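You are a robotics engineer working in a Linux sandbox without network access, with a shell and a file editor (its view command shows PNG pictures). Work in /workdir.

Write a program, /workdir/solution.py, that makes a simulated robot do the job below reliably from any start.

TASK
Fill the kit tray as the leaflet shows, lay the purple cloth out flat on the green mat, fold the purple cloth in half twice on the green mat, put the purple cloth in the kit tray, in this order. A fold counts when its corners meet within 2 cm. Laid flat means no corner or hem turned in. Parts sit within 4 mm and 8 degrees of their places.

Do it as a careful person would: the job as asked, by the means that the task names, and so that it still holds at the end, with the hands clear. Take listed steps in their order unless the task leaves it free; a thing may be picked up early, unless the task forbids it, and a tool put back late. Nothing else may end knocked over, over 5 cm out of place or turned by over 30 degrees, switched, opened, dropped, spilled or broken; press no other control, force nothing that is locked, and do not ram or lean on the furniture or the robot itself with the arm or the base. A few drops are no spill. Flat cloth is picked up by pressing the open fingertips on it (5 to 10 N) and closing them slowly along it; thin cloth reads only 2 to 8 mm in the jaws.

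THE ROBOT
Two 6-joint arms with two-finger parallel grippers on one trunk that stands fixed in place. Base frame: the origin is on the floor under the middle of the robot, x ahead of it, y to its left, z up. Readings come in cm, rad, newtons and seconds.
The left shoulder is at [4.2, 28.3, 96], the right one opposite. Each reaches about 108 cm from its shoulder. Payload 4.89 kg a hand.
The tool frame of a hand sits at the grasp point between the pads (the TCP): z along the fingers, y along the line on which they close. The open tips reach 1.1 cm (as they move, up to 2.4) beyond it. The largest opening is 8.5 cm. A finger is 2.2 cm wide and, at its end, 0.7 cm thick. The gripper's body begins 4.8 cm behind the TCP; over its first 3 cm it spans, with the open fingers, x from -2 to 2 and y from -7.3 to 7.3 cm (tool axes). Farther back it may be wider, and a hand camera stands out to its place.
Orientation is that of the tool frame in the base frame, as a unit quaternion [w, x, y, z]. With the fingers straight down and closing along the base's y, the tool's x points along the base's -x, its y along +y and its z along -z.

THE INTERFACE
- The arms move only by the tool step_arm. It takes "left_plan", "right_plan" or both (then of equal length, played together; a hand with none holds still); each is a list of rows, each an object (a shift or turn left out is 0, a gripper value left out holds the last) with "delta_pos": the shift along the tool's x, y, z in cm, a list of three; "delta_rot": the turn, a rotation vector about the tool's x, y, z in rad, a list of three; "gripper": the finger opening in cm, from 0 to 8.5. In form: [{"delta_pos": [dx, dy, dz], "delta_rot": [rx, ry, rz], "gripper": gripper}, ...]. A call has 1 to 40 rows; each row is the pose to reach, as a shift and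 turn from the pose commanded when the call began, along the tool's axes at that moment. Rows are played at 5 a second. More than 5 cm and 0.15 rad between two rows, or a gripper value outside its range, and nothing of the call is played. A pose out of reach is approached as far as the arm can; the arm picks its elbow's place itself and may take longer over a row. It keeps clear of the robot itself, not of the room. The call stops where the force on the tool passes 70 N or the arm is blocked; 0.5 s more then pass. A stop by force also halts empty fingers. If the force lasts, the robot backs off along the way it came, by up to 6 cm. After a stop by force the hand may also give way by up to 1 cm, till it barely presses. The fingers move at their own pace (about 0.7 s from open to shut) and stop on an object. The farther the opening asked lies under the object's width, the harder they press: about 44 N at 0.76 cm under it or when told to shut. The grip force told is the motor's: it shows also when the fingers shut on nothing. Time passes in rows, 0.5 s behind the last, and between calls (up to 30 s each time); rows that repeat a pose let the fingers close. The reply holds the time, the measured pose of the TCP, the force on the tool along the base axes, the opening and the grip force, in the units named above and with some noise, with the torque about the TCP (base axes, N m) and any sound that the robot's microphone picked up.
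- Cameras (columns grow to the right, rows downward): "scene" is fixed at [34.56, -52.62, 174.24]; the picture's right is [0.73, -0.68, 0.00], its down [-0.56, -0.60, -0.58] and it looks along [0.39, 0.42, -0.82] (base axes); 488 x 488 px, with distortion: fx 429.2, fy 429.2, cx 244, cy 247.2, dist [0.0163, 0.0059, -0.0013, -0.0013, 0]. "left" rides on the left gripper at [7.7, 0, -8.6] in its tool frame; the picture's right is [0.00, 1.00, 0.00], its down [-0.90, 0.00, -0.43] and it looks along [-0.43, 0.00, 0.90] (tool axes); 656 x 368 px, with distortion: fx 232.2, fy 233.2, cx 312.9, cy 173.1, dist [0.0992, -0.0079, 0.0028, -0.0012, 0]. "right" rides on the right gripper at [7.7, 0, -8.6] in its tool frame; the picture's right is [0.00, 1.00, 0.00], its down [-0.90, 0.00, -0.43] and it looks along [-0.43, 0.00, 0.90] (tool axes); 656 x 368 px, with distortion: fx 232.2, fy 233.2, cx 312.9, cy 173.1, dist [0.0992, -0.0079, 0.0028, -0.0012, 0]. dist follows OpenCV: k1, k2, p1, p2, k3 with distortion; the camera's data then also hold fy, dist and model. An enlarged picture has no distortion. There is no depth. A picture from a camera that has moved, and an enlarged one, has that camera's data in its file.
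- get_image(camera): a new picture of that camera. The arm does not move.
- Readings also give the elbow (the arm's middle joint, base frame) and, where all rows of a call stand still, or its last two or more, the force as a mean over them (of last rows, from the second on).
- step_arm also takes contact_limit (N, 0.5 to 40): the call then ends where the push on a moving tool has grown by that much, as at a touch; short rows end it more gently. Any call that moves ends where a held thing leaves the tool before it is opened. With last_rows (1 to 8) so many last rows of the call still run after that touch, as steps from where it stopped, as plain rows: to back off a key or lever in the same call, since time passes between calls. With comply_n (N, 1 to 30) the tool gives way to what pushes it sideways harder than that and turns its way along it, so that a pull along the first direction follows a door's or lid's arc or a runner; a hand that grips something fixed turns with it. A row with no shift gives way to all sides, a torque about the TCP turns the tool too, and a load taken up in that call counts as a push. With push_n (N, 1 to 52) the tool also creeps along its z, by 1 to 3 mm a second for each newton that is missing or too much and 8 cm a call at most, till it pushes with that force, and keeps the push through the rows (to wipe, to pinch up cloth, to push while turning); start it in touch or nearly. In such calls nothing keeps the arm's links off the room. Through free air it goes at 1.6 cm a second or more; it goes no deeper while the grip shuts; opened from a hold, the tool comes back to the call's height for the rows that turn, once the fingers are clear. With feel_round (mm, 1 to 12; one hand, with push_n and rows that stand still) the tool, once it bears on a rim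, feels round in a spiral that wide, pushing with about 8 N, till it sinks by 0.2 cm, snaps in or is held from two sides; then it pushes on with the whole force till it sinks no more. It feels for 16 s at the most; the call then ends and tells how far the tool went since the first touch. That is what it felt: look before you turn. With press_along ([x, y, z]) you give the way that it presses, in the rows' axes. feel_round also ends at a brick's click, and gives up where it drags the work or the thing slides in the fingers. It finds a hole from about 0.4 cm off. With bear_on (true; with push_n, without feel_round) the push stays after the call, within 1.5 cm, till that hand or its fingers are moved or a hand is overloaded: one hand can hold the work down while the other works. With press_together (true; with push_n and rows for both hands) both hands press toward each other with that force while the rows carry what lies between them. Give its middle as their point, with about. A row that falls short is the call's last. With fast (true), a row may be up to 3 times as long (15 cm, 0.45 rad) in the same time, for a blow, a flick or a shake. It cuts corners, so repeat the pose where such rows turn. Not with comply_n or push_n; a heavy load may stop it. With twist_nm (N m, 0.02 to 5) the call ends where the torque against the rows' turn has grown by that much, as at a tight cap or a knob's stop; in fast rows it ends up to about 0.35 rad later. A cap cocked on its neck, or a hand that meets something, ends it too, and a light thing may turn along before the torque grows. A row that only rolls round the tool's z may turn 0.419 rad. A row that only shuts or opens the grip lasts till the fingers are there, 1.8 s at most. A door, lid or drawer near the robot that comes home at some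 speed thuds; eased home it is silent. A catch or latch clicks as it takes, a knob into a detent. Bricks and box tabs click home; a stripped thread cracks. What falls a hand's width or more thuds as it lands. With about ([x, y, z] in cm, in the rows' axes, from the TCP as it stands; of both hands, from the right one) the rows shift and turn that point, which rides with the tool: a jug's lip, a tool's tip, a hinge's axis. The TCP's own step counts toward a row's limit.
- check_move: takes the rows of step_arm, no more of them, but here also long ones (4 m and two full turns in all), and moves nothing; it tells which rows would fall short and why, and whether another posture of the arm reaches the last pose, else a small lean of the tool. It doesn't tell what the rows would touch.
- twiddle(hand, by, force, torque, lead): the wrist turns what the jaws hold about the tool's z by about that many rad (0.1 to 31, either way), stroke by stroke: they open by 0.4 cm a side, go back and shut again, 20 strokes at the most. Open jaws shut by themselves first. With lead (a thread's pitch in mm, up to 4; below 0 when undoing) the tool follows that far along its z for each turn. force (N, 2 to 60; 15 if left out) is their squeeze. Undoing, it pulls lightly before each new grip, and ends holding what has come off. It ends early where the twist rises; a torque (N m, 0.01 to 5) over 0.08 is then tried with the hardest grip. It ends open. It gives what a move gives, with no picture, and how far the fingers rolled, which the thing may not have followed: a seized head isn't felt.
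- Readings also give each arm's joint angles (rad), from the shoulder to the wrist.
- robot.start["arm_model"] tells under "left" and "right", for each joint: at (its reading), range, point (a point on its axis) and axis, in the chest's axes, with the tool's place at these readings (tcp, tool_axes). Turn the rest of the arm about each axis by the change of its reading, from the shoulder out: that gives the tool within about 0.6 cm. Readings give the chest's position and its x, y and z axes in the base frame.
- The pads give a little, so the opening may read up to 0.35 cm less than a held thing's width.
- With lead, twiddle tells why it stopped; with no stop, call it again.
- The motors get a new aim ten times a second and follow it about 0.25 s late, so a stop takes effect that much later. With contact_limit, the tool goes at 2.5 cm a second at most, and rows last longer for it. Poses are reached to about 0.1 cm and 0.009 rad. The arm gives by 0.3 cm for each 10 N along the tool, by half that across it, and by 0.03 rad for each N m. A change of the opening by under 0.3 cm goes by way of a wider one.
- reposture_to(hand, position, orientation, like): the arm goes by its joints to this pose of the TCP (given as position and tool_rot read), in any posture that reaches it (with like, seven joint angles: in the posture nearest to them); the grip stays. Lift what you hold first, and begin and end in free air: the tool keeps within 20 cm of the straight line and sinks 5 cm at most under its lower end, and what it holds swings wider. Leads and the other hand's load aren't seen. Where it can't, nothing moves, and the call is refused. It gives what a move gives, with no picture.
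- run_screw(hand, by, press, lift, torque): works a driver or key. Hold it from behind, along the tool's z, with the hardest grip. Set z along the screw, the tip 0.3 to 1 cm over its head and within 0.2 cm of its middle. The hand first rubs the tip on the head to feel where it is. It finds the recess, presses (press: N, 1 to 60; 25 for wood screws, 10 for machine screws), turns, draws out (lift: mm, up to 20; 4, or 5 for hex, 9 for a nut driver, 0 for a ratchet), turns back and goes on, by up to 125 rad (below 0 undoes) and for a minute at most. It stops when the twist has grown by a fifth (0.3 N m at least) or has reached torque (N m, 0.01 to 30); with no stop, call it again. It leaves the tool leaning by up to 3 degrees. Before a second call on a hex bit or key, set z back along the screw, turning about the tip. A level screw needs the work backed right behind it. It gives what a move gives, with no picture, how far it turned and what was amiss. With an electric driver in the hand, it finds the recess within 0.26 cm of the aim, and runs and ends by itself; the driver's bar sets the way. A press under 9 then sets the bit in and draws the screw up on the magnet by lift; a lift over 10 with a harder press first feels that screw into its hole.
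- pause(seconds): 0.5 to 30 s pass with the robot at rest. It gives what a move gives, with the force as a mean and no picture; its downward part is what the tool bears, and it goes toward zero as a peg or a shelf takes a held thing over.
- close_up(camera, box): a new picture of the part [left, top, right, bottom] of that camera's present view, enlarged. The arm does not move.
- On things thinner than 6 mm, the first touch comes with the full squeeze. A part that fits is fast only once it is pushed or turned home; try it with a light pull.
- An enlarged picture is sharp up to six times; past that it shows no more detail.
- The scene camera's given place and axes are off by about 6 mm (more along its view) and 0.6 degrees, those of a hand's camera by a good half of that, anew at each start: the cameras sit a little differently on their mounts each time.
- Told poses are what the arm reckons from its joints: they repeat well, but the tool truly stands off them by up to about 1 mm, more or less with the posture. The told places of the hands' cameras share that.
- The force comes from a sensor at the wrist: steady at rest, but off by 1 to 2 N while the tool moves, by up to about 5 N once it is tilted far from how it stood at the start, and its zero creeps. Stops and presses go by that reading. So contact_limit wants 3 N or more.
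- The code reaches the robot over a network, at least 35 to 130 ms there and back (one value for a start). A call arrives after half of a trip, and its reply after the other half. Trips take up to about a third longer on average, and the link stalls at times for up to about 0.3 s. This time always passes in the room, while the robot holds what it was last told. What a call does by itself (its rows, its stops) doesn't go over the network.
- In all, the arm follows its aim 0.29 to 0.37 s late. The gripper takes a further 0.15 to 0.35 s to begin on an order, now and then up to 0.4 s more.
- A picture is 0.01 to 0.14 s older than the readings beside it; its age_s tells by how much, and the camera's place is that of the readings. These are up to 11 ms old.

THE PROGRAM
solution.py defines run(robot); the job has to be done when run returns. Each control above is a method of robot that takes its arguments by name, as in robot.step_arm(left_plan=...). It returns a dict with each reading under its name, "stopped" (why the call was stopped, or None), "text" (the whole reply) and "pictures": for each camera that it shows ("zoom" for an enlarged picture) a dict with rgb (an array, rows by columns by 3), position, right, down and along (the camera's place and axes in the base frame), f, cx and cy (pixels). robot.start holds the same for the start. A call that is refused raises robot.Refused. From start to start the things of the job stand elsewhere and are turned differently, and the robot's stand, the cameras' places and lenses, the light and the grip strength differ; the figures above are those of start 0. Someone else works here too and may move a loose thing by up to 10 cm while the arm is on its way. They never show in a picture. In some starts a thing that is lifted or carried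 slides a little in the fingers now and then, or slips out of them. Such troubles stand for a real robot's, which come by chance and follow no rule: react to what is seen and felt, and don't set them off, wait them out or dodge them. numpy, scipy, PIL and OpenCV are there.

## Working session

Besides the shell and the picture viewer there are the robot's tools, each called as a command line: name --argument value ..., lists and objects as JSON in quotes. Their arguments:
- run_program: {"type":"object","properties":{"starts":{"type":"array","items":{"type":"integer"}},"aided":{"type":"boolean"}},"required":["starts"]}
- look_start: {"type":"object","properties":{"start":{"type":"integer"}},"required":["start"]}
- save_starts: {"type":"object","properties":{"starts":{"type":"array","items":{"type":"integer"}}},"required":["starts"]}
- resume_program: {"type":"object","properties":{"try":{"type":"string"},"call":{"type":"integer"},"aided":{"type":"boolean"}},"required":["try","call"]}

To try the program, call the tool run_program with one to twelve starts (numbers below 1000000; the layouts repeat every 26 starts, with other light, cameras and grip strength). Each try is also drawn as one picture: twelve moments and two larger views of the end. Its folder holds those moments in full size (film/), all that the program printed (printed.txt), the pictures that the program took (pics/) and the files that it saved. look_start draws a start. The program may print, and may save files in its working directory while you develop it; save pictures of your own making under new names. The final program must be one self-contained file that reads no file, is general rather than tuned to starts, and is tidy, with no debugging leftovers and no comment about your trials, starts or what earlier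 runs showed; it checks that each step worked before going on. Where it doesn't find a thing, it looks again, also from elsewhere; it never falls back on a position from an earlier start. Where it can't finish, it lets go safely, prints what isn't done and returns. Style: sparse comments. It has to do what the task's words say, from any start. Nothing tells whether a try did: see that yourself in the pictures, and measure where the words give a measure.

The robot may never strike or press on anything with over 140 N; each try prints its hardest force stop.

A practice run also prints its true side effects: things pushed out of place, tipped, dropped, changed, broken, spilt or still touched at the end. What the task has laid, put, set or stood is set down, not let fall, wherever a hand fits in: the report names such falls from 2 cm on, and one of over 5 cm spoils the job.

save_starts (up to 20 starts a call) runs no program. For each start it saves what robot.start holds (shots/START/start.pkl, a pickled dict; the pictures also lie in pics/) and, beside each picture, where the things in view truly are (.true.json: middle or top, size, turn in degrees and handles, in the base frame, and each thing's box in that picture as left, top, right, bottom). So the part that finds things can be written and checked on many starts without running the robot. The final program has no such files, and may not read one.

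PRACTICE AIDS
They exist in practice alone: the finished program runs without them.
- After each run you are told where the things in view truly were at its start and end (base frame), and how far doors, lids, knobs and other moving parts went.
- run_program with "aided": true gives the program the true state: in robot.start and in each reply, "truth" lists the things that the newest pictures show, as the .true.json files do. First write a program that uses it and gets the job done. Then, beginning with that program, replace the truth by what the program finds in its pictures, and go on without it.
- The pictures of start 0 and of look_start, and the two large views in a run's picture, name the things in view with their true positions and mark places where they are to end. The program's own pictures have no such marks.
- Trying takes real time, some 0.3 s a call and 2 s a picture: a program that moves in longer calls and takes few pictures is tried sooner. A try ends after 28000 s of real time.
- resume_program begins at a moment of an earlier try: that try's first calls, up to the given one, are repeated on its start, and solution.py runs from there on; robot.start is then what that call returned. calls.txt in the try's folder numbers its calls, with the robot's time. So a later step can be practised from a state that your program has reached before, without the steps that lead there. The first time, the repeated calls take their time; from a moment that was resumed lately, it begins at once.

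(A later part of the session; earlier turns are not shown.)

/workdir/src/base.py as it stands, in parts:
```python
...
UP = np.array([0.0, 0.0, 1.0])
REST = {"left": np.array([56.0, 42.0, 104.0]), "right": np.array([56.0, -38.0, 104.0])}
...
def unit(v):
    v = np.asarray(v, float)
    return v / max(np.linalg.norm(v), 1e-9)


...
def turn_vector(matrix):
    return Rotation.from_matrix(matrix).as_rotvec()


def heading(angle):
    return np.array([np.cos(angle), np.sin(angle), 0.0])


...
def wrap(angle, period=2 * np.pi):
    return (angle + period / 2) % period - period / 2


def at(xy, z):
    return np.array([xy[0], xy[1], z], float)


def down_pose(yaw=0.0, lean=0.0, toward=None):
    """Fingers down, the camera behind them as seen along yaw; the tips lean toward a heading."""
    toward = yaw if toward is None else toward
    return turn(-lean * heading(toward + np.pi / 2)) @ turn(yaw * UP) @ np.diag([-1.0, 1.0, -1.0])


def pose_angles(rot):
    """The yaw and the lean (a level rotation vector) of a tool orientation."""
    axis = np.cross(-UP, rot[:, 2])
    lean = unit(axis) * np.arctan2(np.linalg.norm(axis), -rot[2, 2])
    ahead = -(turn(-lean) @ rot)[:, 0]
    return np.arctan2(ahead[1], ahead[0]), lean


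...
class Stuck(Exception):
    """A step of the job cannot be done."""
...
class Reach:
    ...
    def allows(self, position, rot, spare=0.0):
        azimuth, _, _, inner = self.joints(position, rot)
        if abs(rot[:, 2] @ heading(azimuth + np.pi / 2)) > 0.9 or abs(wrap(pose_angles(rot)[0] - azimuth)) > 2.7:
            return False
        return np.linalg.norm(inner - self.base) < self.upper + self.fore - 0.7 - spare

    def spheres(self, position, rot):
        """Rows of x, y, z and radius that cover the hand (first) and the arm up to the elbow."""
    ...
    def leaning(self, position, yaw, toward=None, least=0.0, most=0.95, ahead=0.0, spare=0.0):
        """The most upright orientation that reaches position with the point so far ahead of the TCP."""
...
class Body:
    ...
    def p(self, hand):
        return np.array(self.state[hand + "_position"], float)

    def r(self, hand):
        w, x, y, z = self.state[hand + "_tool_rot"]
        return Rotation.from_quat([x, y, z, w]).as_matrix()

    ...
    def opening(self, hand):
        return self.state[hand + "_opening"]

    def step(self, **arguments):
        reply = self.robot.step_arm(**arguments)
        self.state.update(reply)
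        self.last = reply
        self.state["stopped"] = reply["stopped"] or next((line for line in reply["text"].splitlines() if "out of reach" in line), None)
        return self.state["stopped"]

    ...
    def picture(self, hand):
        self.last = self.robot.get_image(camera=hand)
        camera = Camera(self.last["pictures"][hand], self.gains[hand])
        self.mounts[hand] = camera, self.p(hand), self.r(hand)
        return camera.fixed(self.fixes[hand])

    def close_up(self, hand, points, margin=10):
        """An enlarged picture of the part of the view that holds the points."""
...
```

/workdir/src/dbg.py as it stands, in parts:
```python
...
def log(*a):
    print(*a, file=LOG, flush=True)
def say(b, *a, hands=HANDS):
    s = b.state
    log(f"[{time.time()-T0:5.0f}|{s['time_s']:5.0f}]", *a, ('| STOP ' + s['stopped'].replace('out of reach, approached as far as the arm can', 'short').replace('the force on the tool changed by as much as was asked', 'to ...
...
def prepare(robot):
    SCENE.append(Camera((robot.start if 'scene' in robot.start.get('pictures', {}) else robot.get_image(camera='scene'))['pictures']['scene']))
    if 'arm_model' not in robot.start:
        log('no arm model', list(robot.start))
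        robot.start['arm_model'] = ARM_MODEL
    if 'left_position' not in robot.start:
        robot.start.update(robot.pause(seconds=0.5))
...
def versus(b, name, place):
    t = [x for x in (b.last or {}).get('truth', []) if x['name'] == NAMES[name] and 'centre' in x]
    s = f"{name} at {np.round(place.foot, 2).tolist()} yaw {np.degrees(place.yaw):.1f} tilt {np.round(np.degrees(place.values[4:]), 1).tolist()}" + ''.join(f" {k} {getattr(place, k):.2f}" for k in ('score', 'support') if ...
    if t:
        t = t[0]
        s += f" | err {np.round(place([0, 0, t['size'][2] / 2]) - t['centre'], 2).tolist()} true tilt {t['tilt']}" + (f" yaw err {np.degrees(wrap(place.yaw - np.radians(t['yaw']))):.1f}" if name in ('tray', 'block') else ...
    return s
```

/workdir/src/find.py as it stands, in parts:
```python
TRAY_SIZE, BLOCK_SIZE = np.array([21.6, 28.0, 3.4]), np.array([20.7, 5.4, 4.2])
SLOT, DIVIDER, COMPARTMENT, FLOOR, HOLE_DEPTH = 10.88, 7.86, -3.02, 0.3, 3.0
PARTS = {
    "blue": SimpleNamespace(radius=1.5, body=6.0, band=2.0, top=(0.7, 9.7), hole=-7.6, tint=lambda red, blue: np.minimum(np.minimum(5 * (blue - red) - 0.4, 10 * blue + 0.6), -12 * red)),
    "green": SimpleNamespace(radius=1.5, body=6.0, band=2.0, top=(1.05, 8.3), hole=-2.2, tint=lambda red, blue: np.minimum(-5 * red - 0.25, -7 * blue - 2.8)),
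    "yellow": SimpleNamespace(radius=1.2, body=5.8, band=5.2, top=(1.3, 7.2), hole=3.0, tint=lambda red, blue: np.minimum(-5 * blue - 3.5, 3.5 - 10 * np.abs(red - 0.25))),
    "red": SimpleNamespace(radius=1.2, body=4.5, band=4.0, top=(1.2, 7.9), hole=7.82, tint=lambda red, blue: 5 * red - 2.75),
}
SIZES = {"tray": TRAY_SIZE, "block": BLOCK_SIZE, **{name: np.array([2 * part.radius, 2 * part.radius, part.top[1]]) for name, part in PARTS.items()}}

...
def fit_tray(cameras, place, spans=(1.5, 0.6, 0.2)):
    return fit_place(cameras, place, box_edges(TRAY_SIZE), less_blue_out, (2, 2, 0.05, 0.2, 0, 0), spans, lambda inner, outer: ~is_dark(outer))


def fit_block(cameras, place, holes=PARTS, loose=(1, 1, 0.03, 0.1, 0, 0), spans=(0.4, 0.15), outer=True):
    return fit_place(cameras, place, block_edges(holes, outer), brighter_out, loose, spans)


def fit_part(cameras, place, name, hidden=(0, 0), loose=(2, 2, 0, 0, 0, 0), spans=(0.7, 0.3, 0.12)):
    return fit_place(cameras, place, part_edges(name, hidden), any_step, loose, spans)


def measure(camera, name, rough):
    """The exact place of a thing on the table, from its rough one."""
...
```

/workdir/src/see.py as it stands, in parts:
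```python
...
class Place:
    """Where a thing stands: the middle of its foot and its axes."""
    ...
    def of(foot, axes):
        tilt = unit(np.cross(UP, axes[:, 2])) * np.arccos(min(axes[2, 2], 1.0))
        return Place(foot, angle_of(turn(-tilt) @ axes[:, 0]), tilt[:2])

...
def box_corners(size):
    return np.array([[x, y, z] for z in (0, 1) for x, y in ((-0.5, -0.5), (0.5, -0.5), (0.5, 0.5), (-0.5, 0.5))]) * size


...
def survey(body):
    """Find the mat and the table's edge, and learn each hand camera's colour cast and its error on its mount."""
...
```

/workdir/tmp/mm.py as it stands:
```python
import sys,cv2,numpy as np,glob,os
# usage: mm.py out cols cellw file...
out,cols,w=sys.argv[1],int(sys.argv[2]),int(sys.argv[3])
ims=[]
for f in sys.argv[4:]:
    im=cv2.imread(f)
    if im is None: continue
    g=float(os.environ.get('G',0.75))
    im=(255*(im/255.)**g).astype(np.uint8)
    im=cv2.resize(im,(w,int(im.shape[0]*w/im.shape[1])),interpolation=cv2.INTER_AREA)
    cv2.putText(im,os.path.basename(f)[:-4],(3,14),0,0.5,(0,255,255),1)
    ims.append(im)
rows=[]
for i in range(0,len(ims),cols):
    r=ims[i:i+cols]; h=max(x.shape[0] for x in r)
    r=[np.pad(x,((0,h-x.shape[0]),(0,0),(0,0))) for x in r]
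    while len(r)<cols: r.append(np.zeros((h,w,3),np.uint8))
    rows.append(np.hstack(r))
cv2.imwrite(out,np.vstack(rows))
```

```bash
cd /workdir/src; cat > kit.py <<'E'


PART_GRIP, BLOCK_GRIP, WALL_GRIP = 5.8, 4.75, 4.0
HOVER = {"tray": 30.0, "block": 20.0}


def hand_shape(width):
    """Rows of x, y, z and radius, in the tool's frame, that cover the hand at an opening."""
    half, tip = width / 2, np.sqrt(5.7 ** 2 - (width / 2 - 0.5) ** 2) - 3.3
    finger = [(x, half + 0.35, tip - z, 0.45) for x in (-0.7, 0.7) for z in (0.4, 1.6, 2.8)]
    finger += [(0, half + 1.3, tip - 4.4, 1.4), (0, half / 2 + 3.4, -4.5, 1.6), (0, 4.3 + width / 10, -7, 2.2), (0, 1.5, -7, 2.2)]
    return np.array([(x, side * y, z, radius) for x, y, z, radius in finger for side in (1, -1)] + [(7.9, 0, -9.5, 2.2), (0, 0, -11, 4.0)])


def thing_shape(name):
    size = SIZES[name]
    if name in PARTS:
        return np.array([[0, 0, 2.0, size[0] / 2]])
    corners = box_corners(size)[:4]
    return np.array([[*point[:2], 2.0, 0.0] for k in range(4) for point in np.linspace(corners[k - 1], corners[k], 16)])


def placed(shape, position, rot):
    return np.column_stack([position + shape[:, :3] @ rot.T, shape[:, 3]])


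def moved_with(position, rot, start, end):
    """A pose after it has gone along with a thing from one place to another."""
    change = end.axes @ start.axes.T
    return end.foot + change @ (position - start.foot), change @ rot


class Kit:
    """The right hand's work on the tray, the foam block and the parts."""

    def __init__(self, body, mat, edge):
        self.body, self.reach, self.mat, self.level, self.edge = body, body.reach["right"], mat.foot[:2], mat.foot[2], edge
        self.area = [edge, self.mat[1] - 85], [edge + 55, self.mat[1] + 20]
        self.places, self.packed, self.home = {}, [], None

    def pose(self):
        return self.body.p("right"), self.body.r("right")

    def go(self, position=None, rot=None, grip=None, **options):
        return self.body.go("right", position, rot, grip, **options)

    def reaches(self, position, rot, lift=8.0):
        return abs(pose_angles(rot)[0]) < 2.6 and all(self.reach.allows(position + z * UP, rot) for z in (0, lift))

    def room(self, spheres, besides=()):
        """The least distance from spheres to the things whose places are known."""
        least = np.inf
        for name, place in self.places.items():
            if name not in besides:
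                size, local = SIZES[name], place.local(spheres[:, :3])
                beside = np.linalg.norm(local[:, :2], axis=1) - size[0] / 2 if name in PARTS else np.linalg.norm(np.maximum(np.abs(local[:, :2]) - size[:2] / 2, 0), axis=1)
                least = min(least, (np.hypot(np.maximum(beside, 0), np.maximum(local[:, 2] - size[2], 0)) - spheres[:, 3]).min())
        return least

    def rise(self, height=18.0):
        position, _ = self.pose()
        if position[2] < self.level + height - 0.5:
            self.go(at(position, self.level + height))

    def hover(self, point, height, grip=None):
        yaw = self.reach.bearing(point)
        position = at(point[:2] - 3 * heading(yaw)[:2], self.level + height)
        while self.reach.leaning(position, yaw, most=0.5) is None:
            position = position - 2 * heading(yaw)
        self.rise()
        self.go(position, self.reach.leaning(position, yaw), grip, speed=24)

    def set_place(self, name, place):
        """Note a thing's place; what is packed goes along with the tray."""
        if name == "tray":
            for packed in self.packed:
                self.places[packed] = Place.of(*moved_with(self.places[packed].foot, self.places[packed].axes, self.places["tray"], place))
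        self.places[name] = place

    def scan(self, names):
        """Take a picture and note where it shows the things; gives it and their rough places."""
        camera, seen = self.body.picture("right"), {}
        for name in names:
            place = spot(camera, name, self.level + 0.1 * (name == "tray"), *self.area, self.places.get("tray"))
            if place is not None:
                seen[name] = place
                log('   scan', versus(self.body, name, place))  #DBG
                if name not in self.places or np.linalg.norm(place.foot - self.places[name].foot) > 2:
                    if name != "tray" or not self.packed:
                        self.places[name] = place
        return camera, seen

    def loose(self):
        return [name for name in ("block", *PARTS) if name not in self.packed]

    def search(self, names, grip=8.5, first=0):
        """Look over the table from one lookout after another until the things have been seen."""
        seen, lookouts = {}, ((5, -36), (22, -54), (6, -62), (20, -24))
        for x, y in np.roll(lookouts, -first, 0):
            self.hover(np.array([self.edge + x + 3, self.mat[1] + y]), 44, grip)
            seen.update(self.scan(names)[1])
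            if len(seen) == len(names):
                break
        return seen

    def locate(self, name, others=(), grip=8.5):
        """A thing's exact place, from a picture above it; if it is no longer there it is searched for."""
        rough = self.places.get(name)
        for attempt in range(5):
            rough = rough or self.search([name], grip, attempt).get(name)
            if rough is None:
                break
            self.hover(rough.foot, HOVER.get(name, 20.0), grip)
            camera, seen = self.scan(dict.fromkeys([name, *others]))
            if name in seen and np.linalg.norm(seen[name].foot - rough.foot) > 5:
                rough = seen[name]
                continue
            place, rough = measure(camera, name, seen.get(name, rough)), None
            say(self.body, 'locate', versus(self.body, name, place), hands=[])  #DBG
            if place.support > (0.45 if name == "tray" else 0.65):
                self.set_place(name, place)
                return place
        raise Stuck(f"the {TITLES[name]} was not found")

    def target(self, name):
        """Where the leaflet has a thing, by the places of the tray and of the block in it."""
        if name == "block":
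            return Place.of(self.places["tray"]([0, SLOT, FLOOR]), self.places["tray"].axes)
        block = self.places["block"] if "block" in self.packed else self.target("block")
        return Place.of(block([PARTS[name].hole, 0, BLOCK_SIZE[2] - HOLE_DEPTH]), block.axes)

    def grips(self, name, place):
        """The ways to take a thing at a place that the arm reaches and the hand has room for, the best first."""
        bearing, found = self.reach.bearing(place.foot), []
        if name == "block":
            ways = [(place([offset, 0, BLOCK_GRIP]), wrap(place.yaw + half), 0.15 * abs(offset)) for offset in np.arange(-8, 8.1, 2) for half in (0, np.pi)]
        else:
            ways = [(place([0, 0, PART_GRIP]), bearing + off, 0.0) for off in np.arange(-2.1, 2.11, 0.15)]
        for position, yaw, cost in ways:
            toward = yaw + np.pi * (np.cos(yaw - bearing) < 0)
            lean = next((lean for lean in np.arange(0, 0.8, 0.04) if self.reaches(position, down_pose(yaw, lean, toward))), None)
            if lean is not None:
                rot, width = down_pose(yaw, lean, toward), SIZES[name][1] + 2.0
                room = self.room(placed(hand_shape(width), position, rot), [name])
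                view = self.room(np.column_stack([np.linspace(place.foot + 2 * UP, position + rot @ [7.7, 0, -16], 9)[1:5], np.zeros(4)]), [name])
                if room > 0.1:
                    cost += 4 * lean + 0.25 * abs(wrap(yaw - bearing)) + 2 * max(1.5 - room, 0) + 0.4 * max(1.5 - view, 0)
                    found.append(SimpleNamespace(cost=cost, position=position, rot=rot, width=width, lean=lean))
        return sorted(found, key=lambda grip: grip.cost)

    def direct_grip(self, name, place):
        """The best upright grip with which a thing can go straight to its place in the tray, or None."""
        for grip in self.grips(name, place):
            if grip.lean == 0 and (name in PARTS or self.reaches(*moved_with(grip.position, grip.rot, place, self.target(name)))):
                return grip
        return None

    def staging(self, name, place):
        """A grip for a thing that cannot go straight to the tray, and a free place from which it can."""
        grips, turns = self.grips(name, place)[:3], (0.0,) if name in PARTS else (0.0, 0.5, -0.5, 1.0, -1.0)
        spots = [Place(place.foot + [x, y, 0], place.yaw + yaw) for x in np.arange(-44, 8, 2.0) for y in np.arange(-8, 24, 2.0) for yaw in turns]
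        spots.sort(key=lambda spot: np.linalg.norm(spot.foot - place.foot) + 6 * abs(spot.yaw - place.yaw))
        for margin in (6.0, 4.0, 2.0):
            for spot in spots:
                outline = placed(thing_shape(name), spot.foot, spot.axes)
                if outline[:, 0].min() < self.edge + 4 or np.linalg.norm(spot.foot - place.foot) < 3 or self.room(outline, [name]) < margin:
                    continue
                if not self.reach.allows(spot.foot + 14 * UP, down_pose(), 2.0):
                    continue
                for grip in grips:
                    end = moved_with(grip.position, grip.rot, place, spot)
                    if self.reaches(*end) and self.room(placed(hand_shape(grip.width), *end), [name]) > 1 and self.direct_grip(name, spot):
                        return grip, spot
        raise Stuck(f"no way was found to take the {TITLES[name]}")

    def pick(self, name, grip):
        """Take a thing after a last look from close by; False if it has moved or is not in the fingers."""
        body, planned = self.body, self.places[name]
        self.go(at(grip.position, self.level + 18), grip.rot, grip.width, speed=24)
        self.go(at(grip.position, self.level + 14))
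        camera = body.close_up("right", planned(box_corners(SIZES[name] + 2)))
        place = fit_block([camera], planned, spans=(0.6, 0.3, 0.12)) if name == "block" else fit_part([camera], planned, name)
        say(body, 'last look', versus(body, name, place), 'grip', np.round(np.degrees([pose_angles(grip.rot)[0], grip.lean])), round(grip.cost, 2), hands=[])  #DBG
        if place.support < 0.55:
            return False
        position, rot = moved_with(grip.position, grip.rot, planned, place)
        self.places[name] = place
        self.go(at(position, self.level + 13.5), rot)
        if self.go(position, speed=12, contact_limit=4):
            say(body, 'barred', hands=['right'])  #DBG
            return False
        body.step(right_plan=[{"gripper": 0.0}])
        say(body, 'gripped', hands=['right'])  #DBG
        if not self.holds(name):
            self.go(grip=grip.width)
            return False
        position, rot = self.pose()
        self.held = Place.of(rot.T @ (place.foot - position) * [1, 0, 1] @ rot.T + position, place.axes), Place.of(position, np.eye(3)), rot
        self.in_hand = rot.T @ (place.foot - position) * [1, 0, 1], rot.T @ place.axes
        self.look_at_held(name)
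        return True

    def holds(self, name):
        return abs(self.body.opening("right") - SIZES[name][1]) < 0.6

    def carried(self):
        position, rot = self.pose()
        return Place.of(position + rot @ self.in_hand[0], rot @ self.in_hand[1])

    def look_at_held(self, name, also=np.zeros((0, 3))):
        """Measure how the thing sits in the fingers; gives the picture."""
        expected = self.carried()
        camera = self.body.close_up("right", np.vstack([expected(box_corners(SIZES[name] + [1, 1, 0])), also]))
        if name == "block":
            place = fit_block([camera], expected, loose=(1, 1, 1, 0.05, 0.1, 0.1), spans=(0.6, 0.3, 0.1))
        else:
            place = fit_part([camera], expected, name, loose=(1, 1, 0.3, 0, 0.03, 0.03), spans=(0.5, 0.2, 0.08))
        position, rot = self.pose()
        say(self.body, 'held', versus(self.body, name, place), 'moved', np.round(rot.T @ (place.foot - expected.foot), 2), np.round(np.degrees(rot.T @ turn_vector(place.axes @ expected.axes.T)), 1), hands=[])  #DBG
        if place.support > 0.5:
            self.in_hand = rot.T @ (place.foot - position), rot.T @ place.axes
        return camera

    def bring(self, name, place, height, **options):
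        """Move the held thing to so high over a place."""
        position, rot = moved_with(*self.pose(), self.carried(), place)
        stopped = self.go(position + height * place.axes[:, 2], rot, **options)
        if not self.holds(name):
            say(self.body, 'SLIPPED', hands=['right'])  #DBG
            raise Slipped
        return stopped

    def bring_over(self, name, place):
        """Lift the held thing clear of what lies on its way, and carry it over a place."""
        start = self.carried()
        way = np.linspace(start.foot, place.foot, 30)[:, :2]
        near = [other for other in self.places if other != name and np.linalg.norm(way - self.places[other].foot[:2], axis=1).min() < 9 + (SIZES[name][0] + SIZES[other][0]) / 2]
        top = max([self.level + 4.5] + [self.places[other].foot[2] + SIZES[other][2] for other in near]) + 1.5
        self.bring(name, start, max(top - start.foot[2], 0), speed=12)
        self.bring(name, place, top - place.foot[2], speed=16)

    def release(self, name, wider=1.4):
        self.body.step(right_plan=[{"gripper": float(SIZES[name][1] + wider)}])
        self.go(at(self.pose()[0], self.level + 15), speed=12)

    def set_aside(self, name, place):
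        self.bring_over(name, place)
        self.look_at_held(name)
        self.bring(name, place, 2.5, speed=12, contact_limit=4)
        self.bring(name, place, -1.0, speed=2, contact_limit=3)
        say(self.body, 'set aside', np.round(self.carried().foot, 2), hands=['right'])  #DBG
        self.places[name] = place
        self.release(name)

    def turned_for_hole(self, name):
        """The part's hole, turned so that the fingers close across the block."""
        hole = self.target(name)
        along = self.reach.bearing(hole.foot) + wrap(hole.yaw - self.reach.bearing(hole.foot), np.pi)
        return Place(hole.foot, self.carried().yaw + along - pose_angles(self.pose()[1])[0], hole.values[4:])

    def feel_in(self, name, place, force):
        """Feel round for the opening on whose rim the held thing stands; gives its height over its place."""
        self.body.step(right_plan=[{}] * 3, push_n=force, feel_round=4)
        log('   ', self.body.last['text'][-700:].replace('\n', ' / '))  #DBG
        if not self.holds(name):
            raise Slipped
        return place.local(self.carried().foot)[2]

    def insert_block(self):
        for _ in range(4):
            slot = self.target("block")
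            self.bring_over("block", slot)
            self.look_at_held("block")
            tray = fit_tray([self.body.picture("right")], self.places["tray"], (0.6, 0.3))
            say(self.body, 'check', versus(self.body, 'tray', tray), hands=[])  #DBG
            if tray.support < 0.25 or np.linalg.norm(tray.foot - self.places["tray"].foot) > 0.5:
                self.locate("tray", grip=None)
                continue
            self.bring("block", slot, 4.2, speed=8, contact_limit=4)
            self.bring("block", slot, 4.0)
            self.bring("block", slot, 0.5, speed=2, contact_limit=4)
            height = slot.local(self.carried().foot)[2]
            say(self.body, 'lowered', round(height, 2), hands=['right'])  #DBG
            if height > 1.5:
                height = self.feel_in("block", slot, 8)
            if height < 1.5:
                self.release("block")
                return
            self.bring("block", slot, 6.0)
            self.locate("tray", grip=None)
        raise Stuck("the foam block did not go into its slot")

    def insert_part(self, name):
        empty = [other for other in PARTS if other not in self.packed]
        for _ in range(4):
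            hole = self.turned_for_hole(name)
            self.bring_over(name, hole)
            self.bring(name, hole, HOLE_DEPTH + 2.5, speed=10, contact_limit=4)
            camera = self.look_at_held(name, hole(box_corners(np.array([8, 8, HOLE_DEPTH]))[4:]))
            block = fit_block([camera], self.places["block"], empty, (1, 1, 0, 0.01, 0, 0), (0.4, 0.2, 0.08))
            say(self.body, 'hole', versus(self.body, 'block', block), np.round(block.foot - self.places['block'].foot, 2), hands=[])  #DBG
            if block.support > 0.2:
                self.places["block"] = block
                hole = self.turned_for_hole(name)
                self.bring(name, hole, HOLE_DEPTH + 0.9, speed=6)
                self.bring(name, hole, HOLE_DEPTH + 0.6)
                log('   aim off', np.round(hole.local(self.carried().foot), 2))  #DBG
                self.bring(name, hole, -0.8, speed=2, contact_limit=4)
                height = hole.local(self.carried().foot)[2]
                say(self.body, 'lowered', round(height, 2), hands=['right'])  #DBG
                if height > 0.5:
                    height = self.feel_in(name, hole, 10)
                    say(self.body, 'felt', np.round(hole.local(self.carried().foot), 2), hands=['right'])  #DBG
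                if height < 1.2:
                    self.release(name)
                    return
                self.bring(name, hole, HOLE_DEPTH + 2.5, speed=6)
            self.locate("tray", grip=None)
        raise Stuck(f"the {TITLES[name]} did not go into its hole")

    def confirm(self, name):
        """Whether the pictures show a thing in its place in the tray."""
        target = self.target(name)
        if name == "block":
            cameras = []
            for side in (-6, 6):
                self.hover(target([side, 0, 0]) + side * heading(self.reach.bearing(target.foot) + np.pi / 2), 22, 8.5)
                cameras.append(self.body.close_up("right", target(box_corners(BLOCK_SIZE + 2))))
            place = fit_block(cameras, target, loose=(1, 1, 0.5, 0.1, 0, 0), spans=(0.5, 0.25, 0.1), outer=False)
        else:
            camera = self.body.close_up("right", target(box_corners(SIZES[name] + 2)))
            place = fit_part([camera], target, name, (-1, HOLE_DEPTH + 0.5), (1, 1, 0, 0, 0, 0), (0.4, 0.15))
        off = target.local(place.foot)
        say(self.body, 'confirm', versus(self.body, name, place), np.round(off, 2), hands=[])  #DBG
        if place.support > 0.5 and np.abs(off).max() < 0.5:
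            self.places[name] = place if name == "block" else target
            return True
        return False

    def pack(self, name):
        for _ in range(8):
            place = self.locate(name, self.loose())
            grip, aside = self.direct_grip(name, place), None
            if grip is None:
                grip, aside = self.staging(name, place)
            try:
                if not self.pick(name, grip):
                    continue
                if aside is not None:
                    self.set_aside(name, aside)
                    continue
                self.insert_block() if name == "block" else self.insert_part(name)
            except Slipped:
                del self.places[name]
                continue
            if self.confirm(name):
                self.packed.append(name)
                return
        raise Stuck(f"the {TITLES[name]} is not in its place")

    def fill(self):
        self.search(["tray", *self.loose()])
        self.home = self.locate("tray", self.loose())
        self.draw_tray_near()
        self.pack("block")
        while self.loose():
            missing = [name for name in self.loose() if name not in self.places]
            if missing:
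                self.search(missing)
            costs = {name: min([grip.cost for grip in self.grips(name, self.places[name])] + [50]) if name in self.places else 99 for name in self.loose()}
            self.pack(min(costs, key=costs.get))

    def draw_tray_near(self):
        """If the holes would lie beyond the upright hand's reach, pull the tray nearer."""
        tray = self.places["tray"]
        shifts = sorted((np.array([x, y, 0]) for x in np.arange(-14, 0.1) for y in np.arange(-10, 4.1)), key=np.linalg.norm)
        for shift in shifts:
            spare = 1.5 if shift.any() else 0.3
            if all(self.reach.allows(tray([x, SLOT, 13.5]) + shift, down_pose(), spare) for x in (-7.6, 7.82)):
                outline = placed(thing_shape("tray"), tray.foot + shift, tray.axes)
                if not shift.any():
                    return
                if outline[:, 0].min() > self.edge - 3 and self.room(outline, ["tray"]) > 1.5:
                    return self.move_tray(tray.foot + shift)
        raise Stuck("the tray is out of reach")

    def wall_grip(self, tray, shift):
        """The best grip on a wall of the tray's large compartment for shifting it."""
        walls = [((x, 0.11 - TRAY_SIZE[1] / 2), -np.pi / 2) for x in (0, -4, 4, -8, 8)]
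        walls += [((side * (TRAY_SIZE[0] / 2 - 0.11), y), np.pi * (side < 0)) for side in (1, -1) for y in (2, -2, -6, -10)]
        found = []
        for point, outward in walls:
            position = tray([*point, WALL_GRIP])
            for yaw in wrap(tray.yaw + outward + np.array([1, -1]) * np.pi / 2):
                rot = down_pose(yaw)
                room = min(self.room(placed(hand_shape(2.6), position + share * shift, rot), ["tray"] + self.packed * (share > 0)) for share in (0, 0.5, 1))
                if room > 0.5 and self.reaches(position, rot) and self.reaches(position + shift, rot):
                    lever = abs(np.cross(position - tray([0, 2, 0]), unit(shift))[2])
                    found.append((0.05 * lever - unit(shift) @ heading(tray.yaw + outward) + 0.1 * abs(yaw) + max(2 - room, 0), position, rot))
        if not found:
            raise Stuck("no wall of the tray can be taken")
        return min(found, key=lambda grip: grip[0])[1:]

    def move_tray(self, goal):
        """Take the tray by a wall and slide it to a point of the table."""
        body = self.body
        for _ in range(4):
            tray = self.places["tray"]
            shift = at(goal - tray.foot, 0)
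            if np.linalg.norm(shift) < 1.0:
                return
            position, rot = self.wall_grip(tray, shift)
            self.go(at(position, self.level + 22), rot, 2.6, speed=24)
            again = fit_tray([body.picture("right")], tray, (0.6, 0.3))
            say(body, 'wall', np.round(tray.local(position), 1), round(np.degrees(pose_angles(rot)[0])), versus(body, 'tray', again), hands=[])  #DBG
            if again.support > 0.25 and np.linalg.norm(again.foot - tray.foot) < 0.6 and not self.go(position + 3.5 * UP, speed=15) and not self.go(position, contact_limit=4):
                body.step(right_plan=[{"gripper": 0.0}])
                say(body, 'wall gripped', hands=['right'])  #DBG
                self.go(position + 0.8 * UP, speed=3)
                body.picture('right'); say(body, 'wall lifted', [(t['foot_top_z'], t['tilt']) for t in body.last.get('truth', []) if t['name'] == 'kit tray' and 'tilt' in t], hands=['right'])  #DBG
                self.go(position + shift + 0.8 * UP, speed=2.5, contact_limit=12)
                say(body, 'wall moved', hands=['right'])  #DBG
                self.go(at(self.pose()[0], position[2]), speed=3)
                body.step(right_plan=[{"gripper": 2.6}])
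                self.set_place("tray", Place(tray.foot + at(self.pose()[0] - position, 0), tray.yaw))
            self.locate("tray")
        raise Stuck("the tray could not be moved")

    def clear_mat(self):
        """Slide the tray aside so that the cloth has room."""
        tray = self.locate("tray")
        corners = tray(box_corners(TRAY_SIZE)) - tray.foot
        self.move_tray(np.array([self.edge + 3 - corners[:, 0].min(), min(self.mat[1] - 32, -22) - corners[:, 1].max(), self.level]))

    def put_tray_back(self):
        self.locate("tray")
        self.move_tray(self.home.foot)
E
python3 - <<'E'
s=open('/workdir/src/kit.py').read()
s=s.replace('''        self.held = Place.of(rot.T @ (place.foot - position) * [1, 0, 1] @ rot.T + position, place.axes), Place.of(position, np.eye(3)), rot
''','')
s=s.replace("self.places, self.packed, self.home = {}, [], None","self.places, self.packed, self.home, self.in_hand = {}, [], None, None")
open('/workdir/src/kit.py','w').write(s)
s=open('/workdir/src/find.py').read()
s=s.replace('SIZES = {','''TITLES = {"tray": "kit tray", "block": "foam block", "blue": "blue spray bottle", "green": "green refill bottle", "yellow": "yellow swab tube", "red": "red lens brush"}
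SIZES = {''')
open('/workdir/src/find.py','w').write(s)
E
cat > t_kit.py <<'E'

def run(robot):
    prepare(robot)
    b = Body(robot)
    mat, edge = survey(b)
    say(b, 'survey', np.round(mat.foot, 2), round(mat.yaw, 3), edge, round(mat.error, 2), mat.count, hands=[])
    kit = Kit(b, mat, edge)
    try:
        kit.fill()
        kit.clear_mat()
        kit.put_tray_back()
        kit.rise()
        b.go('right', REST['right'], down_pose())
        print('done', b.state['time_s'])
    except Stuck as e:
        print('stuck', e)
E
cat > ../tmp/build.sh <<'E'
#!/bin/bash
cd /workdir/src; cat base.py dbg.py see.py find.py kit.py cloth_see.py cloth_act.py $(ls fold.py 2>/dev/null) $1 > ../solution.py; python3 -m py_compile ../solution.py
E
chmod +x ../tmp/build.sh; ../tmp/build.sh t_kit.py
```

```text
(no output)
```

run_program --starts '[3,5]' --aided true

```text
start 3: the program ran to its end; ended at 293 s after 151 calls; force stops 0; side effects: none; picture: runs/033_start3/film.png
truly, at the start (base frame, cm): kit tray middle [78.3, -19.9, 75.9], turned -176.0 degrees; foam block middle [84.4, -50.6, 76.1], turned -13.0 degrees; blue spray bottle middle [83.4, -61.6, 78.8], turned 119.0 degrees; green refill bottle middle [66.2, -38.6, 78.1], turned -152.0 degrees; yellow swab tube middle [65.3, -49.9, 77.6], turned -24.0 degrees; red lens brush middle [65.7, -54.3, 77.9], turned 0.0 degrees; purple cloth middle [85.3, 29.1, 76.4], its own corners [[80.3, 36.4, 74.8], [83.4, 28.4, 74.1], [78.7, 25.6, 74.1], [93.6, 36.1, 74.1]], 22% lying open; green mat top [81.5, 1.5, 74.2], turned -90.0 degrees; kit tray top [78.1, -16.9, 74.5], turned -176.0 degrees
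truly, at the end (base frame, cm): kit tray middle [78.9, -20.0, 75.9], turned -176.0 degrees; foam block middle [79.5, -30.9, 76.5], turned -176.0 degrees; blue spray bottle middle [87.1, -30.3, 80.9], turned 138.0 degrees; green refill bottle middle [81.7, -30.7, 80.2], turned -150.0 degrees; yellow swab tube middle [65.3, -49.9, 77.6], turned -24.0 degrees; red lens brush middle [71.7, -31.6, 80.0], turned 58.0 degrees; purple cloth middle [85.3, 29.1, 76.4], its own corners [[80.3, 36.4, 74.8], [83.4, 28.4, 74.1], [78.7, 25.6, 74.1], [93.6, 36.1, 74.1]], 22% lying open; green mat top [81.5, 1.5, 74.2], turned -90.0 degrees; kit tray top [78.6, -17.0, 74.5], turned -176.0 degrees
stuck the red lens brush was not found

start 5: the program ran to its end; ended at 151 s after 88 calls; force stops 0; side effects: none; picture: runs/033_start5/film.png
truly, at the start (base frame, cm): kit tray middle [81.2, -8.5, 75.9], turned 110.0 degrees; foam block middle [86.5, -37.7, 76.1], turned 3.0 degrees; blue spray bottle middle [92.5, -46.3, 78.8], turned 159.0 degrees; green refill bottle middle [77.7, -29.2, 78.1], turned 95.0 degrees; yellow swab tube middle [81.2, -50.4, 77.6], turned 124.0 degrees; red lens brush middle [72.6, -40.9, 77.9], turned 169.0 degrees; purple cloth middle [80.6, 42.7, 76.3], its own corners [[73.4, 48.2, 75.6], [75.3, 42.5, 74.1], [74.2, 38.2, 74.4], [89.7, 49.6, 74.1]], 23% lying open; green mat top [81.5, 11.5, 74.2], turned -90.0 degrees; kit tray top [84.0, -7.4, 74.5], turned 110.0 degrees
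truly, at the end (base frame, cm): kit tray middle [81.2, -8.5, 75.9], turned 110.0 degrees; foam block middle [71.1, -12.1, 76.6], turned 110.0 degrees; blue spray bottle middle [73.7, -19.3, 80.9], turned 99.0 degrees; green refill bottle middle [77.7, -29.2, 78.1], turned 95.0 degrees; yellow swab tube middle [81.2, -50.4, 77.6], turned 124.0 degrees; red lens brush middle [72.6, -40.9, 77.9], turned 169.0 degrees; purple cloth middle [80.6, 42.7, 76.3], its own corners [[73.4, 48.2, 75.6], [75.3, 42.5, 74.1], [74.2, 38.2, 74.4], [89.7, 49.6, 74.1]], 23% lying open; green mat top [81.5, 11.5, 74.2], turned -90.0 degrees; kit tray top [84.0, -7.4, 74.5], turned 110.0 degrees
stuck the blue spray bottle was not found
```

```bash
cd /workdir; cut -c1-260 runs/033_start3/log.txt | grep -v scan; echo; grep -v scan runs/033_start5/log.txt | cut -c1-260
```

```text
[   89|   65] survey [81.64  1.51 74.05] -0.001 60.89326875884446 0.17 1613 
[  106|   75] locate tray at [78.33, -19.93, 74.58] yaw -176.5 tilt [0.0, 0.0] support 0.99 | err [0.03, -0.03, 0.38] true tilt 1 yaw err -0.5 
[  110|   78] locate block at [84.47, -50.66, 74.13] yaw -13.3 tilt [0.0, 0.0] support 0.90 | err [0.07, -0.06, 0.13] true tilt 0 yaw err -0.3 
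[  117|   83] last look block at [84.46, -50.64, 74.15] yaw -13.2 tilt [0.0, 0.0] support 0.95 | err [0.06, -0.04, 0.15] true tilt 0 yaw err -0.2 grip [-13.   0.] 0.03 
[  127|   90] gripped  | r p[84.5, -50.6, 79.0] F[0.2, 0.6, 0.4] o5.4 g25.7
[  128|   90] held block at [84.44, -50.61, 74.13] yaw -13.2 tilt [0.0, -0.1] support 0.86 | err [0.04, -0.01, 0.13] true tilt 0 yaw err -0.2 moved [0.02 0.02 0.02] [-0.  -0.1 -0. ] 
[  137|   94] held block at [88.47, -50.71, 85.27] yaw -42.0 tilt [-0.1, 0.2] support 0.87 | err [0.07, -0.01, 0.17] true tilt 0 yaw err -0.0 moved [-0.03 -0.01 -0.03] [ 0.2 -0.  -0. ] 
[  150|  101] set aside [ 88.51 -50.69  74.15] | STOP row 9 (right hand): touch | r p[88.5, -50.7, 78.9] F[1.1, 0.1, 0.7] o5.4 g25.6
[  159|  107] locate block at [88.52, -50.65, 74.09] yaw -41.9 tilt [0.0, 0.0] support 1.00 | err [0.12, -0.05, 0.09] true tilt 0 yaw err 0.1 
[  168|  114] last look block at [88.49, -50.65, 74.12] yaw -42.0 tilt [0.0, 0.0] support 0.99 | err [0.09, -0.05, 0.12] true tilt 0 yaw err 0.0 grip [138.   0.] 0.63 
[  179|  121] gripped  | r p[88.5, -50.6, 79.0] F[0.4, 0.3, -0.1] o5.4 g25.9
[  180|  121] held block at [88.5, -50.62, 74.16] yaw -42.0 tilt [0.3, -0.1] support 0.85 | err [0.1, -0.03, 0.16] true tilt 0 yaw err -0.0 moved [-0.01 -0.03 -0.04] [ 0.3 -0.1  0.1] 
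[  192|  128] held block at [79.12, -30.86, 85.24] yaw -176.3 tilt [-0.3, -0.4] support 0.84 | err [0.11, -0.05, 0.14] true tilt 0 yaw err -0.3 moved [-0.16 -0.04  0.  ] [ 0.2 -0.   0. ] 
[  193|  128] check tray at [78.39, -19.93, 74.5] yaw -176.4 tilt [0.0, 0.0] support 0.42 | err [0.09, -0.03, 0.3] true tilt 1 yaw err -0.4 
[  205|  135] lowered 0.47  | r p[78.8, -30.8, 80.2] F[0.9, 0.0, -0.4] o5.4 g25.6
[  217|  142] confirm block at [79.04, -30.8, 74.57] yaw -176.7 tilt [0.0, 0.0] support 0.96 | err [0.14, -0.0, 0.17] true tilt 1 yaw err 0.3 [-0.05  0.01 -0.31] 
[  221|  145] locate blue at [83.53, -61.69, 74.05] yaw 0.0 tilt [0.0, 0.0] support 0.80 | err [0.13, -0.09, 0.1] true tilt 0 
[  226|  148] last look blue at [83.55, -61.68, 74.05] yaw 0.0 tilt [0.0, 0.0] support 0.90 | err [0.15, -0.08, 0.1] true tilt 0 grip [-14.   0.] 0.0 
[  233|  155] gripped  | r p[83.5, -61.6, 79.9] F[0.3, 0.2, 0.5] o2.99 g25.7
[  234|  155] held blue at [83.69, -61.66, 73.88] yaw -0.0 tilt [0.5, 2.0] support 0.72 | err [0.46, -0.1, -0.07] true tilt 0 moved [-0.13  0.01  0.17] [ 0.1  2.  -0. ] 
[  243|  160] held blue at [86.36, -30.47, 81.71] yaw 18.0 tilt [0.0, -4.1] support 0.75 | err [-0.19, -0.07, 0.35] true tilt 2 moved [ 0.2  -0.03 -0.52] [ 0.1 -4.2  0. ] 
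[  243|  160] hole block at [79.02, -30.81, 74.57] yaw -176.8 tilt [0.0, 0.0] support 0.32 | err [0.12, -0.01, 0.17] true tilt 1 yaw err 0.2 [-0.02 -0.01  0.  ] 
   aim off [-0.03 -0.05  3.5 ]
[  250|  165] lowered 0.71 | STOP row 10 (right hand): touch | r p[86.9, -30.4, 81.9] F[1.0, 1.2, 1.5] o2.99 g25.6
    ip_force: 0.0 / left_joint angles: [-0.271, 0.01, 0.0, 1.824, 1.834, 1.571, -0.276] / left_elbow: [6.6, 41.39, 138.47] / right_position: [86.83, -30.33, 81.86] / right_tool_rot: [-0.013, -0.037, 0.999, 0.004] / right_contact_force: [2.4, 1.1, 7.4] / right_
[  278|  182] felt [0.05 0.05 0.64]  | r p[86.8, -30.3, 81.9] F[2.4, 1.1, 7.4] o2.99 g25.8
[  282|  186] confirm blue at [86.71, -30.33, 75.77] yaw -176.8 tilt [0.0, 0.0] support 0.68 | err [0.01, 0.07, -0.28] true tilt 1 [-0.1  -0.04  0.  ] 
[  285|  189] locate green at [66.3, -38.65, 74.05] yaw 0.0 tilt [0.0, 0.0] support 0.69 | err [0.1, -0.05, 0.1] true tilt 0 
[  289|  192] last look green at [66.34, -38.6, 74.05] yaw 0.0 tilt [0.0, 0.0] support 0.91 | err [0.14, 0.0, 0.1] true tilt 0 grip [3. 0.] 0.0 
[  295|  198] gripped  | r p[66.3, -38.6, 79.8] F[1.1, 0.8, -0.1] o2.99 g25.9
[  296|  198] held green at [66.49, -38.58, 73.58] yaw -0.0 tilt [-0.3, 4.8] support 0.81 | err [0.64, 0.04, -0.38] true tilt 0 moved [-0.15  0.    0.47] [0.  4.8 0. ] 
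[  307|  206] held green at [80.94, -30.76, 82.02] yaw -0.6 tilt [0.3, -7.0] support 0.81 | err [-0.06, 0.02, 0.34] true tilt 5 moved [ 0.2  -0.03 -0.8 ] [ 0.  -6.9 -0. ] 
[  307|  206] hole block at [79.26, -30.96, 74.57] yaw -175.7 tilt [0.0, 0.0] support 0.32 | err [0.06, -0.06, 0.17] true tilt 1 yaw err 0.3 [ 0.24 -0.15  0.  ] 
   aim off [0.06 0.1  3.6 ]
[  316|  213] lowered 0.69 | STOP row 10 (right hand): touch | r p[81.6, -30.7, 81.9] F[0.5, 0.9, 0.8] o2.99 g25.7
    ip_force: 0.1 / left_joint angles: [-0.271, 0.01, 0.0, 1.824, 1.834, 1.571, -0.276] / left_elbow: [6.6, 41.39, 138.47] / right_position: [81.62, -30.74, 81.85] / right_tool_rot: [-0.014, -0.045, 0.999, 0.001] / right_contact_force: [1.5, 1.1, 6.9] / right_
[  349|  230] felt [0.02 0.03 0.64]  | r p[81.6, -30.7, 81.8] F[1.5, 1.1, 6.9] o2.99 g25.9
[  355|  233] confirm green at [81.46, -30.77, 75.77] yaw -175.7 tilt [0.0, 0.0] support 0.63 | err [-0.04, 0.03, -0.28] true tilt 1 [-0.01 -0.02  0.  ] 
[  359|  237] locate red at [65.84, -54.34, 74.05] yaw 0.0 tilt [0.0, 0.0] support 0.84 | err [0.14, -0.04, 0.1] true tilt 0 
[  364|  240] last look red at [65.81, -54.46, 74.05] yaw 0.0 tilt [0.0, 0.0] support 0.96 | err [0.11, -0.16, 0.1] true tilt 0 grip [-55.   0.] 0.22 
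[  373|  247] gripped  | r p[65.9, -54.5, 79.9] F[0.7, 0.8, 0.0] o2.38 g25.4
[  374|  247] held red at [65.81, -54.49, 74.01] yaw -0.0 tilt [-23.4, -16.0] support 0.35 | err [-1.05, 1.36, -0.52] true tilt 0 moved [-0.02 -0.05  0.04] [  0.5 -28.4   0.1] 
[  388|  254] held red at [71.26, -31.68, 81.73] yaw 59.0 tilt [-0.3, -0.4] support 0.88 | err [-0.07, -0.06, 0.48] true tilt 1 moved [ 0.2  -0.03 -0.48] [ 0.2 -0.2  0. ] 
[  388|  254] hole block at [79.46, -30.96, 74.57] yaw -175.8 tilt [0.0, 0.0] support 0.41 | err [0.16, -0.06, 0.17] true tilt 1 yaw err 0.2 [ 0.2  -0.01  0.  ] 
   aim off [ 0.05 -0.04  3.62]
[  394|  257] lowered 3.31 | STOP row 3 (right hand): touch | r p[71.9, -31.5, 84.4] F[0.4, 0.8, -0.3] o2.38 g25.5
    ft_grip_force: 0.0 / left_joint angles: [-0.271, 0.01, 0.0, 1.824, 1.834, 1.571, -0.276] / left_elbow: [6.6, 41.39, 138.47] / right_position: [71.89, -31.53, 81.89] / right_tool_rot: [0.003, -0.025, 1.0, 0.001] / right_contact_force: [2.5, 2.4, 7.4] / righ
[  432|  276] felt [-0.02 -0.02  0.75]  | r p[71.9, -31.5, 81.9] F[2.5, 2.4, 7.4] o2.38 g26.1
[  438|  279] confirm red at [72.67, -31.39, 75.77] yaw -175.8 tilt [0.0, 0.0] support 0.83 | err [0.97, 0.21, -0.28] true tilt 1 [-1.02 -0.07  0.  ] 
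[  443|  283] locate red at [66.15, -54.2, 74.05] yaw 0.0 tilt [0.0, 0.0] support 0.59 | err [-5.55, -22.6, -2.0] true tilt 1 

[   87|   62] survey [81.52 11.39 73.97] -0.001 61.01996421945442 0.24 1551 
[   94|   67] locate tray at [81.14, -8.47, 74.38] yaw 110.3 tilt [0.0, 0.0] support 0.99 | err [-0.06, 0.03, 0.18] true tilt 1 yaw err 0.3 
[   98|   69] locate block at [86.47, -37.78, 74.0] yaw 2.6 tilt [0.0, 0.0] support 0.83 | err [-0.03, -0.08, -0.0] true tilt 0 yaw err -0.4 
[  102|   72] last look block at [86.5, -37.71, 73.97] yaw 2.6 tilt [0.0, 0.0] support 0.94 | err [-0.0, -0.01, -0.03] true tilt 0 yaw err -0.4 grip [3. 0.] 0.0 
[  112|   80] gripped  | r p[86.6, -37.7, 78.8] F[-0.5, 0.0, 2.2] o5.41 g40.6
[  113|   80] held block at [86.55, -37.68, 74.01] yaw 2.6 tilt [0.2, -0.1] support 0.87 | err [-0.05, 0.01, 0.01] true tilt 0 yaw err -0.4 moved [-0.05  0.   -0.04] [-0.2 -0.1  0. ] 
[  125|   86] held block at [70.99, -12.37, 85.17] yaw 110.1 tilt [0.2, -0.3] support 0.87 | err [-0.02, -0.08, 0.07] true tilt 1 yaw err 0.1 moved [ 0.11 -0.01 -0.02] [ 0.2 -0.2  0. ] 
[  126|   86] check tray at [81.0, -8.55, 74.46] yaw 110.0 tilt [0.0, 0.0] support 0.30 | err [-0.2, -0.05, 0.26] true tilt 1 yaw err 0.0 
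[  139|   93] lowered 0.5  | r p[70.9, -12.1, 79.9] F[0.1, 0.4, 0.3] o5.41 g40.4
[  155|  103] confirm block at [70.96, -12.24, 74.61] yaw 110.1 tilt [0.0, 0.0] support 0.93 | err [-0.04, -0.04, 0.11] true tilt 1 yaw err 0.1 [ 0.   -0.02 -0.07] 
[  161|  107] locate blue at [92.57, -46.31, 73.97] yaw 0.0 tilt [0.0, 0.0] support 0.77 | err [0.07, -0.01, 0.02] true tilt 0 
[  166|  111] last look blue at [92.49, -46.29, 73.97] yaw 0.0 tilt [0.0, 0.0] support 0.86 | err [-0.01, 0.01, 0.02] true tilt 0 grip [-3.  0.] 0.0 
[  176|  118] gripped  | r p[92.5, -46.4, 79.8] F[-0.1, 0.3, 0.4] o3.0 g41.3
[  177|  118] held blue at [92.8, -46.37, 73.4] yaw 0.0 tilt [0.6, 7.6] support 0.84 | err [0.94, -0.02, -0.7] true tilt 0 moved [-0.32 -0.    0.57] [-0.2  7.6  0. ] 
[  189|  124] held blue at [73.71, -19.36, 81.26] yaw -67.1 tilt [1.6, 0.6] support 0.78 | err [0.36, -1.09, -0.59] true tilt 8 moved [0.02 0.05 0.09] [-0.   1.7 -0. ] 
[  189|  124] hole block at [70.97, -12.18, 74.61] yaw 110.2 tilt [0.0, 0.0] support 0.32 | err [-0.03, 0.02, 0.11] true tilt 1 yaw err 0.2 [0.02 0.05 0.  ] 
   aim off [ 0.01 -0.02  3.68]
[  195|  128] lowered 2.42 | STOP row 5 (right hand): touch | r p[73.1, -18.1, 84.6] F[-0.5, 0.5, 0.9] o3.0 g40.6
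    138.5] / right_position: [73.57, -18.49, 82.85] / right_tool_rot: [0.061, 0.566, 0.821, -0.051] / right_contact_force: [0.0, -0.2, 0.7] / right_mean force: [-1.0, -0.02, 6.41] / right_torque: [0.06, 0.01, 0.03] / right_opening: 3.0 / right_grip_force: 40.9
[  210|  135] felt [0.48 0.19 0.68] | STOP row 3 (right hand): it sank and bears again, or is held from two sides | r p[73.6, -18.5, 82.8] F[0.0, -0.2, 0.7] o3.0 g40.9
[  215|  138] confirm blue at [73.82, -19.56, 75.81] yaw 110.2 tilt [0.0, 0.0] support 0.50 | err [0.12, -0.26, -0.24] true tilt 1 [-0.3  -0.12  0.  ] 
[  220|  142] locate blue at [92.81, -46.19, 73.97] yaw 0.0 tilt [0.0, 0.0] support 0.23 | err [19.11, -26.89, -2.08] true tilt 1 
```

```bash
cd /workdir; ls runs/033_start3/pics | grep png | tr '\n' ' '; cat runs/033_start3/calls.txt | cut -c1-90 | sed -n 75,100p
```

```text
000_left.png 000_right.png 000_scene.png 002_left.png 003_right.png 007_left.png 009_left.png 012_left.png 014_left.png 017_left.png 019_left.png 023_right.png 026_right.png 029_right.png 031_right.png 034_right.png 036_right.png 040_right.png 042_right.png 045_right.png 047_right.png 050_right.png 053_zoom.png 059_zoom.png 062_zoom.png 071_right.png 075_zoom.png 080_zoom.png 084_zoom.png 085_right.png 094_zoom.png 097_zoom.png 099_right.png 102_zoom.png 107_zoom.png 111_zoom.png 120_zoom.png 123_right.png 126_zoom.png 131_zoom.png 136_zoom.png 144_zoom.png 147_right.png 150_zoom.png 155_zoom.png 159_zoom.png 167_zoom.png 170_right.png 172_right.png 174_right.png 176_right.png 179_right.png 75 140.7 s step_arm
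76 140.8 s close_up
77 142.4 s step_arm
78 142.6 s close_up
79 145.0 s step_arm
80 145.1 s get_image
81 146.8 s step_arm
82 148.0 s step_arm
83 148.1 s close_up
84 149.2 s step_arm
85 153.0 s step_arm
86 154.6 s step_arm
87 154.7 s close_up
88 156.1 s step_arm
89 158.9 s step_arm
90 160.1 s step_arm
91 160.2 s close_up
92 161.5 s step_arm
93 162.4 s step_arm
94 165.0 s step_arm
95 182.4 s step_arm
96 184.2 s step_arm
97 185.6 s step_arm
98 185.7 s close_up
99 186.8 s step_arm
100 188.9 s step_arm
```

```bash
cd /workdir; P=runs/033_start3/pics; python3 tmp/mm.py tmp/a.png 3 520 $P/102_zoom.png $P/107_zoom.png $P/111_zoom.png $P/120_zoom.png $P/131_zoom.png $P/136_zoom.png $P/155_zoom.png $P/159_zoom.png $P/167_zoom.png $P/080_zoom.png $P/085_right.png $P/094_zoom.png
```

```text
(no output)
```

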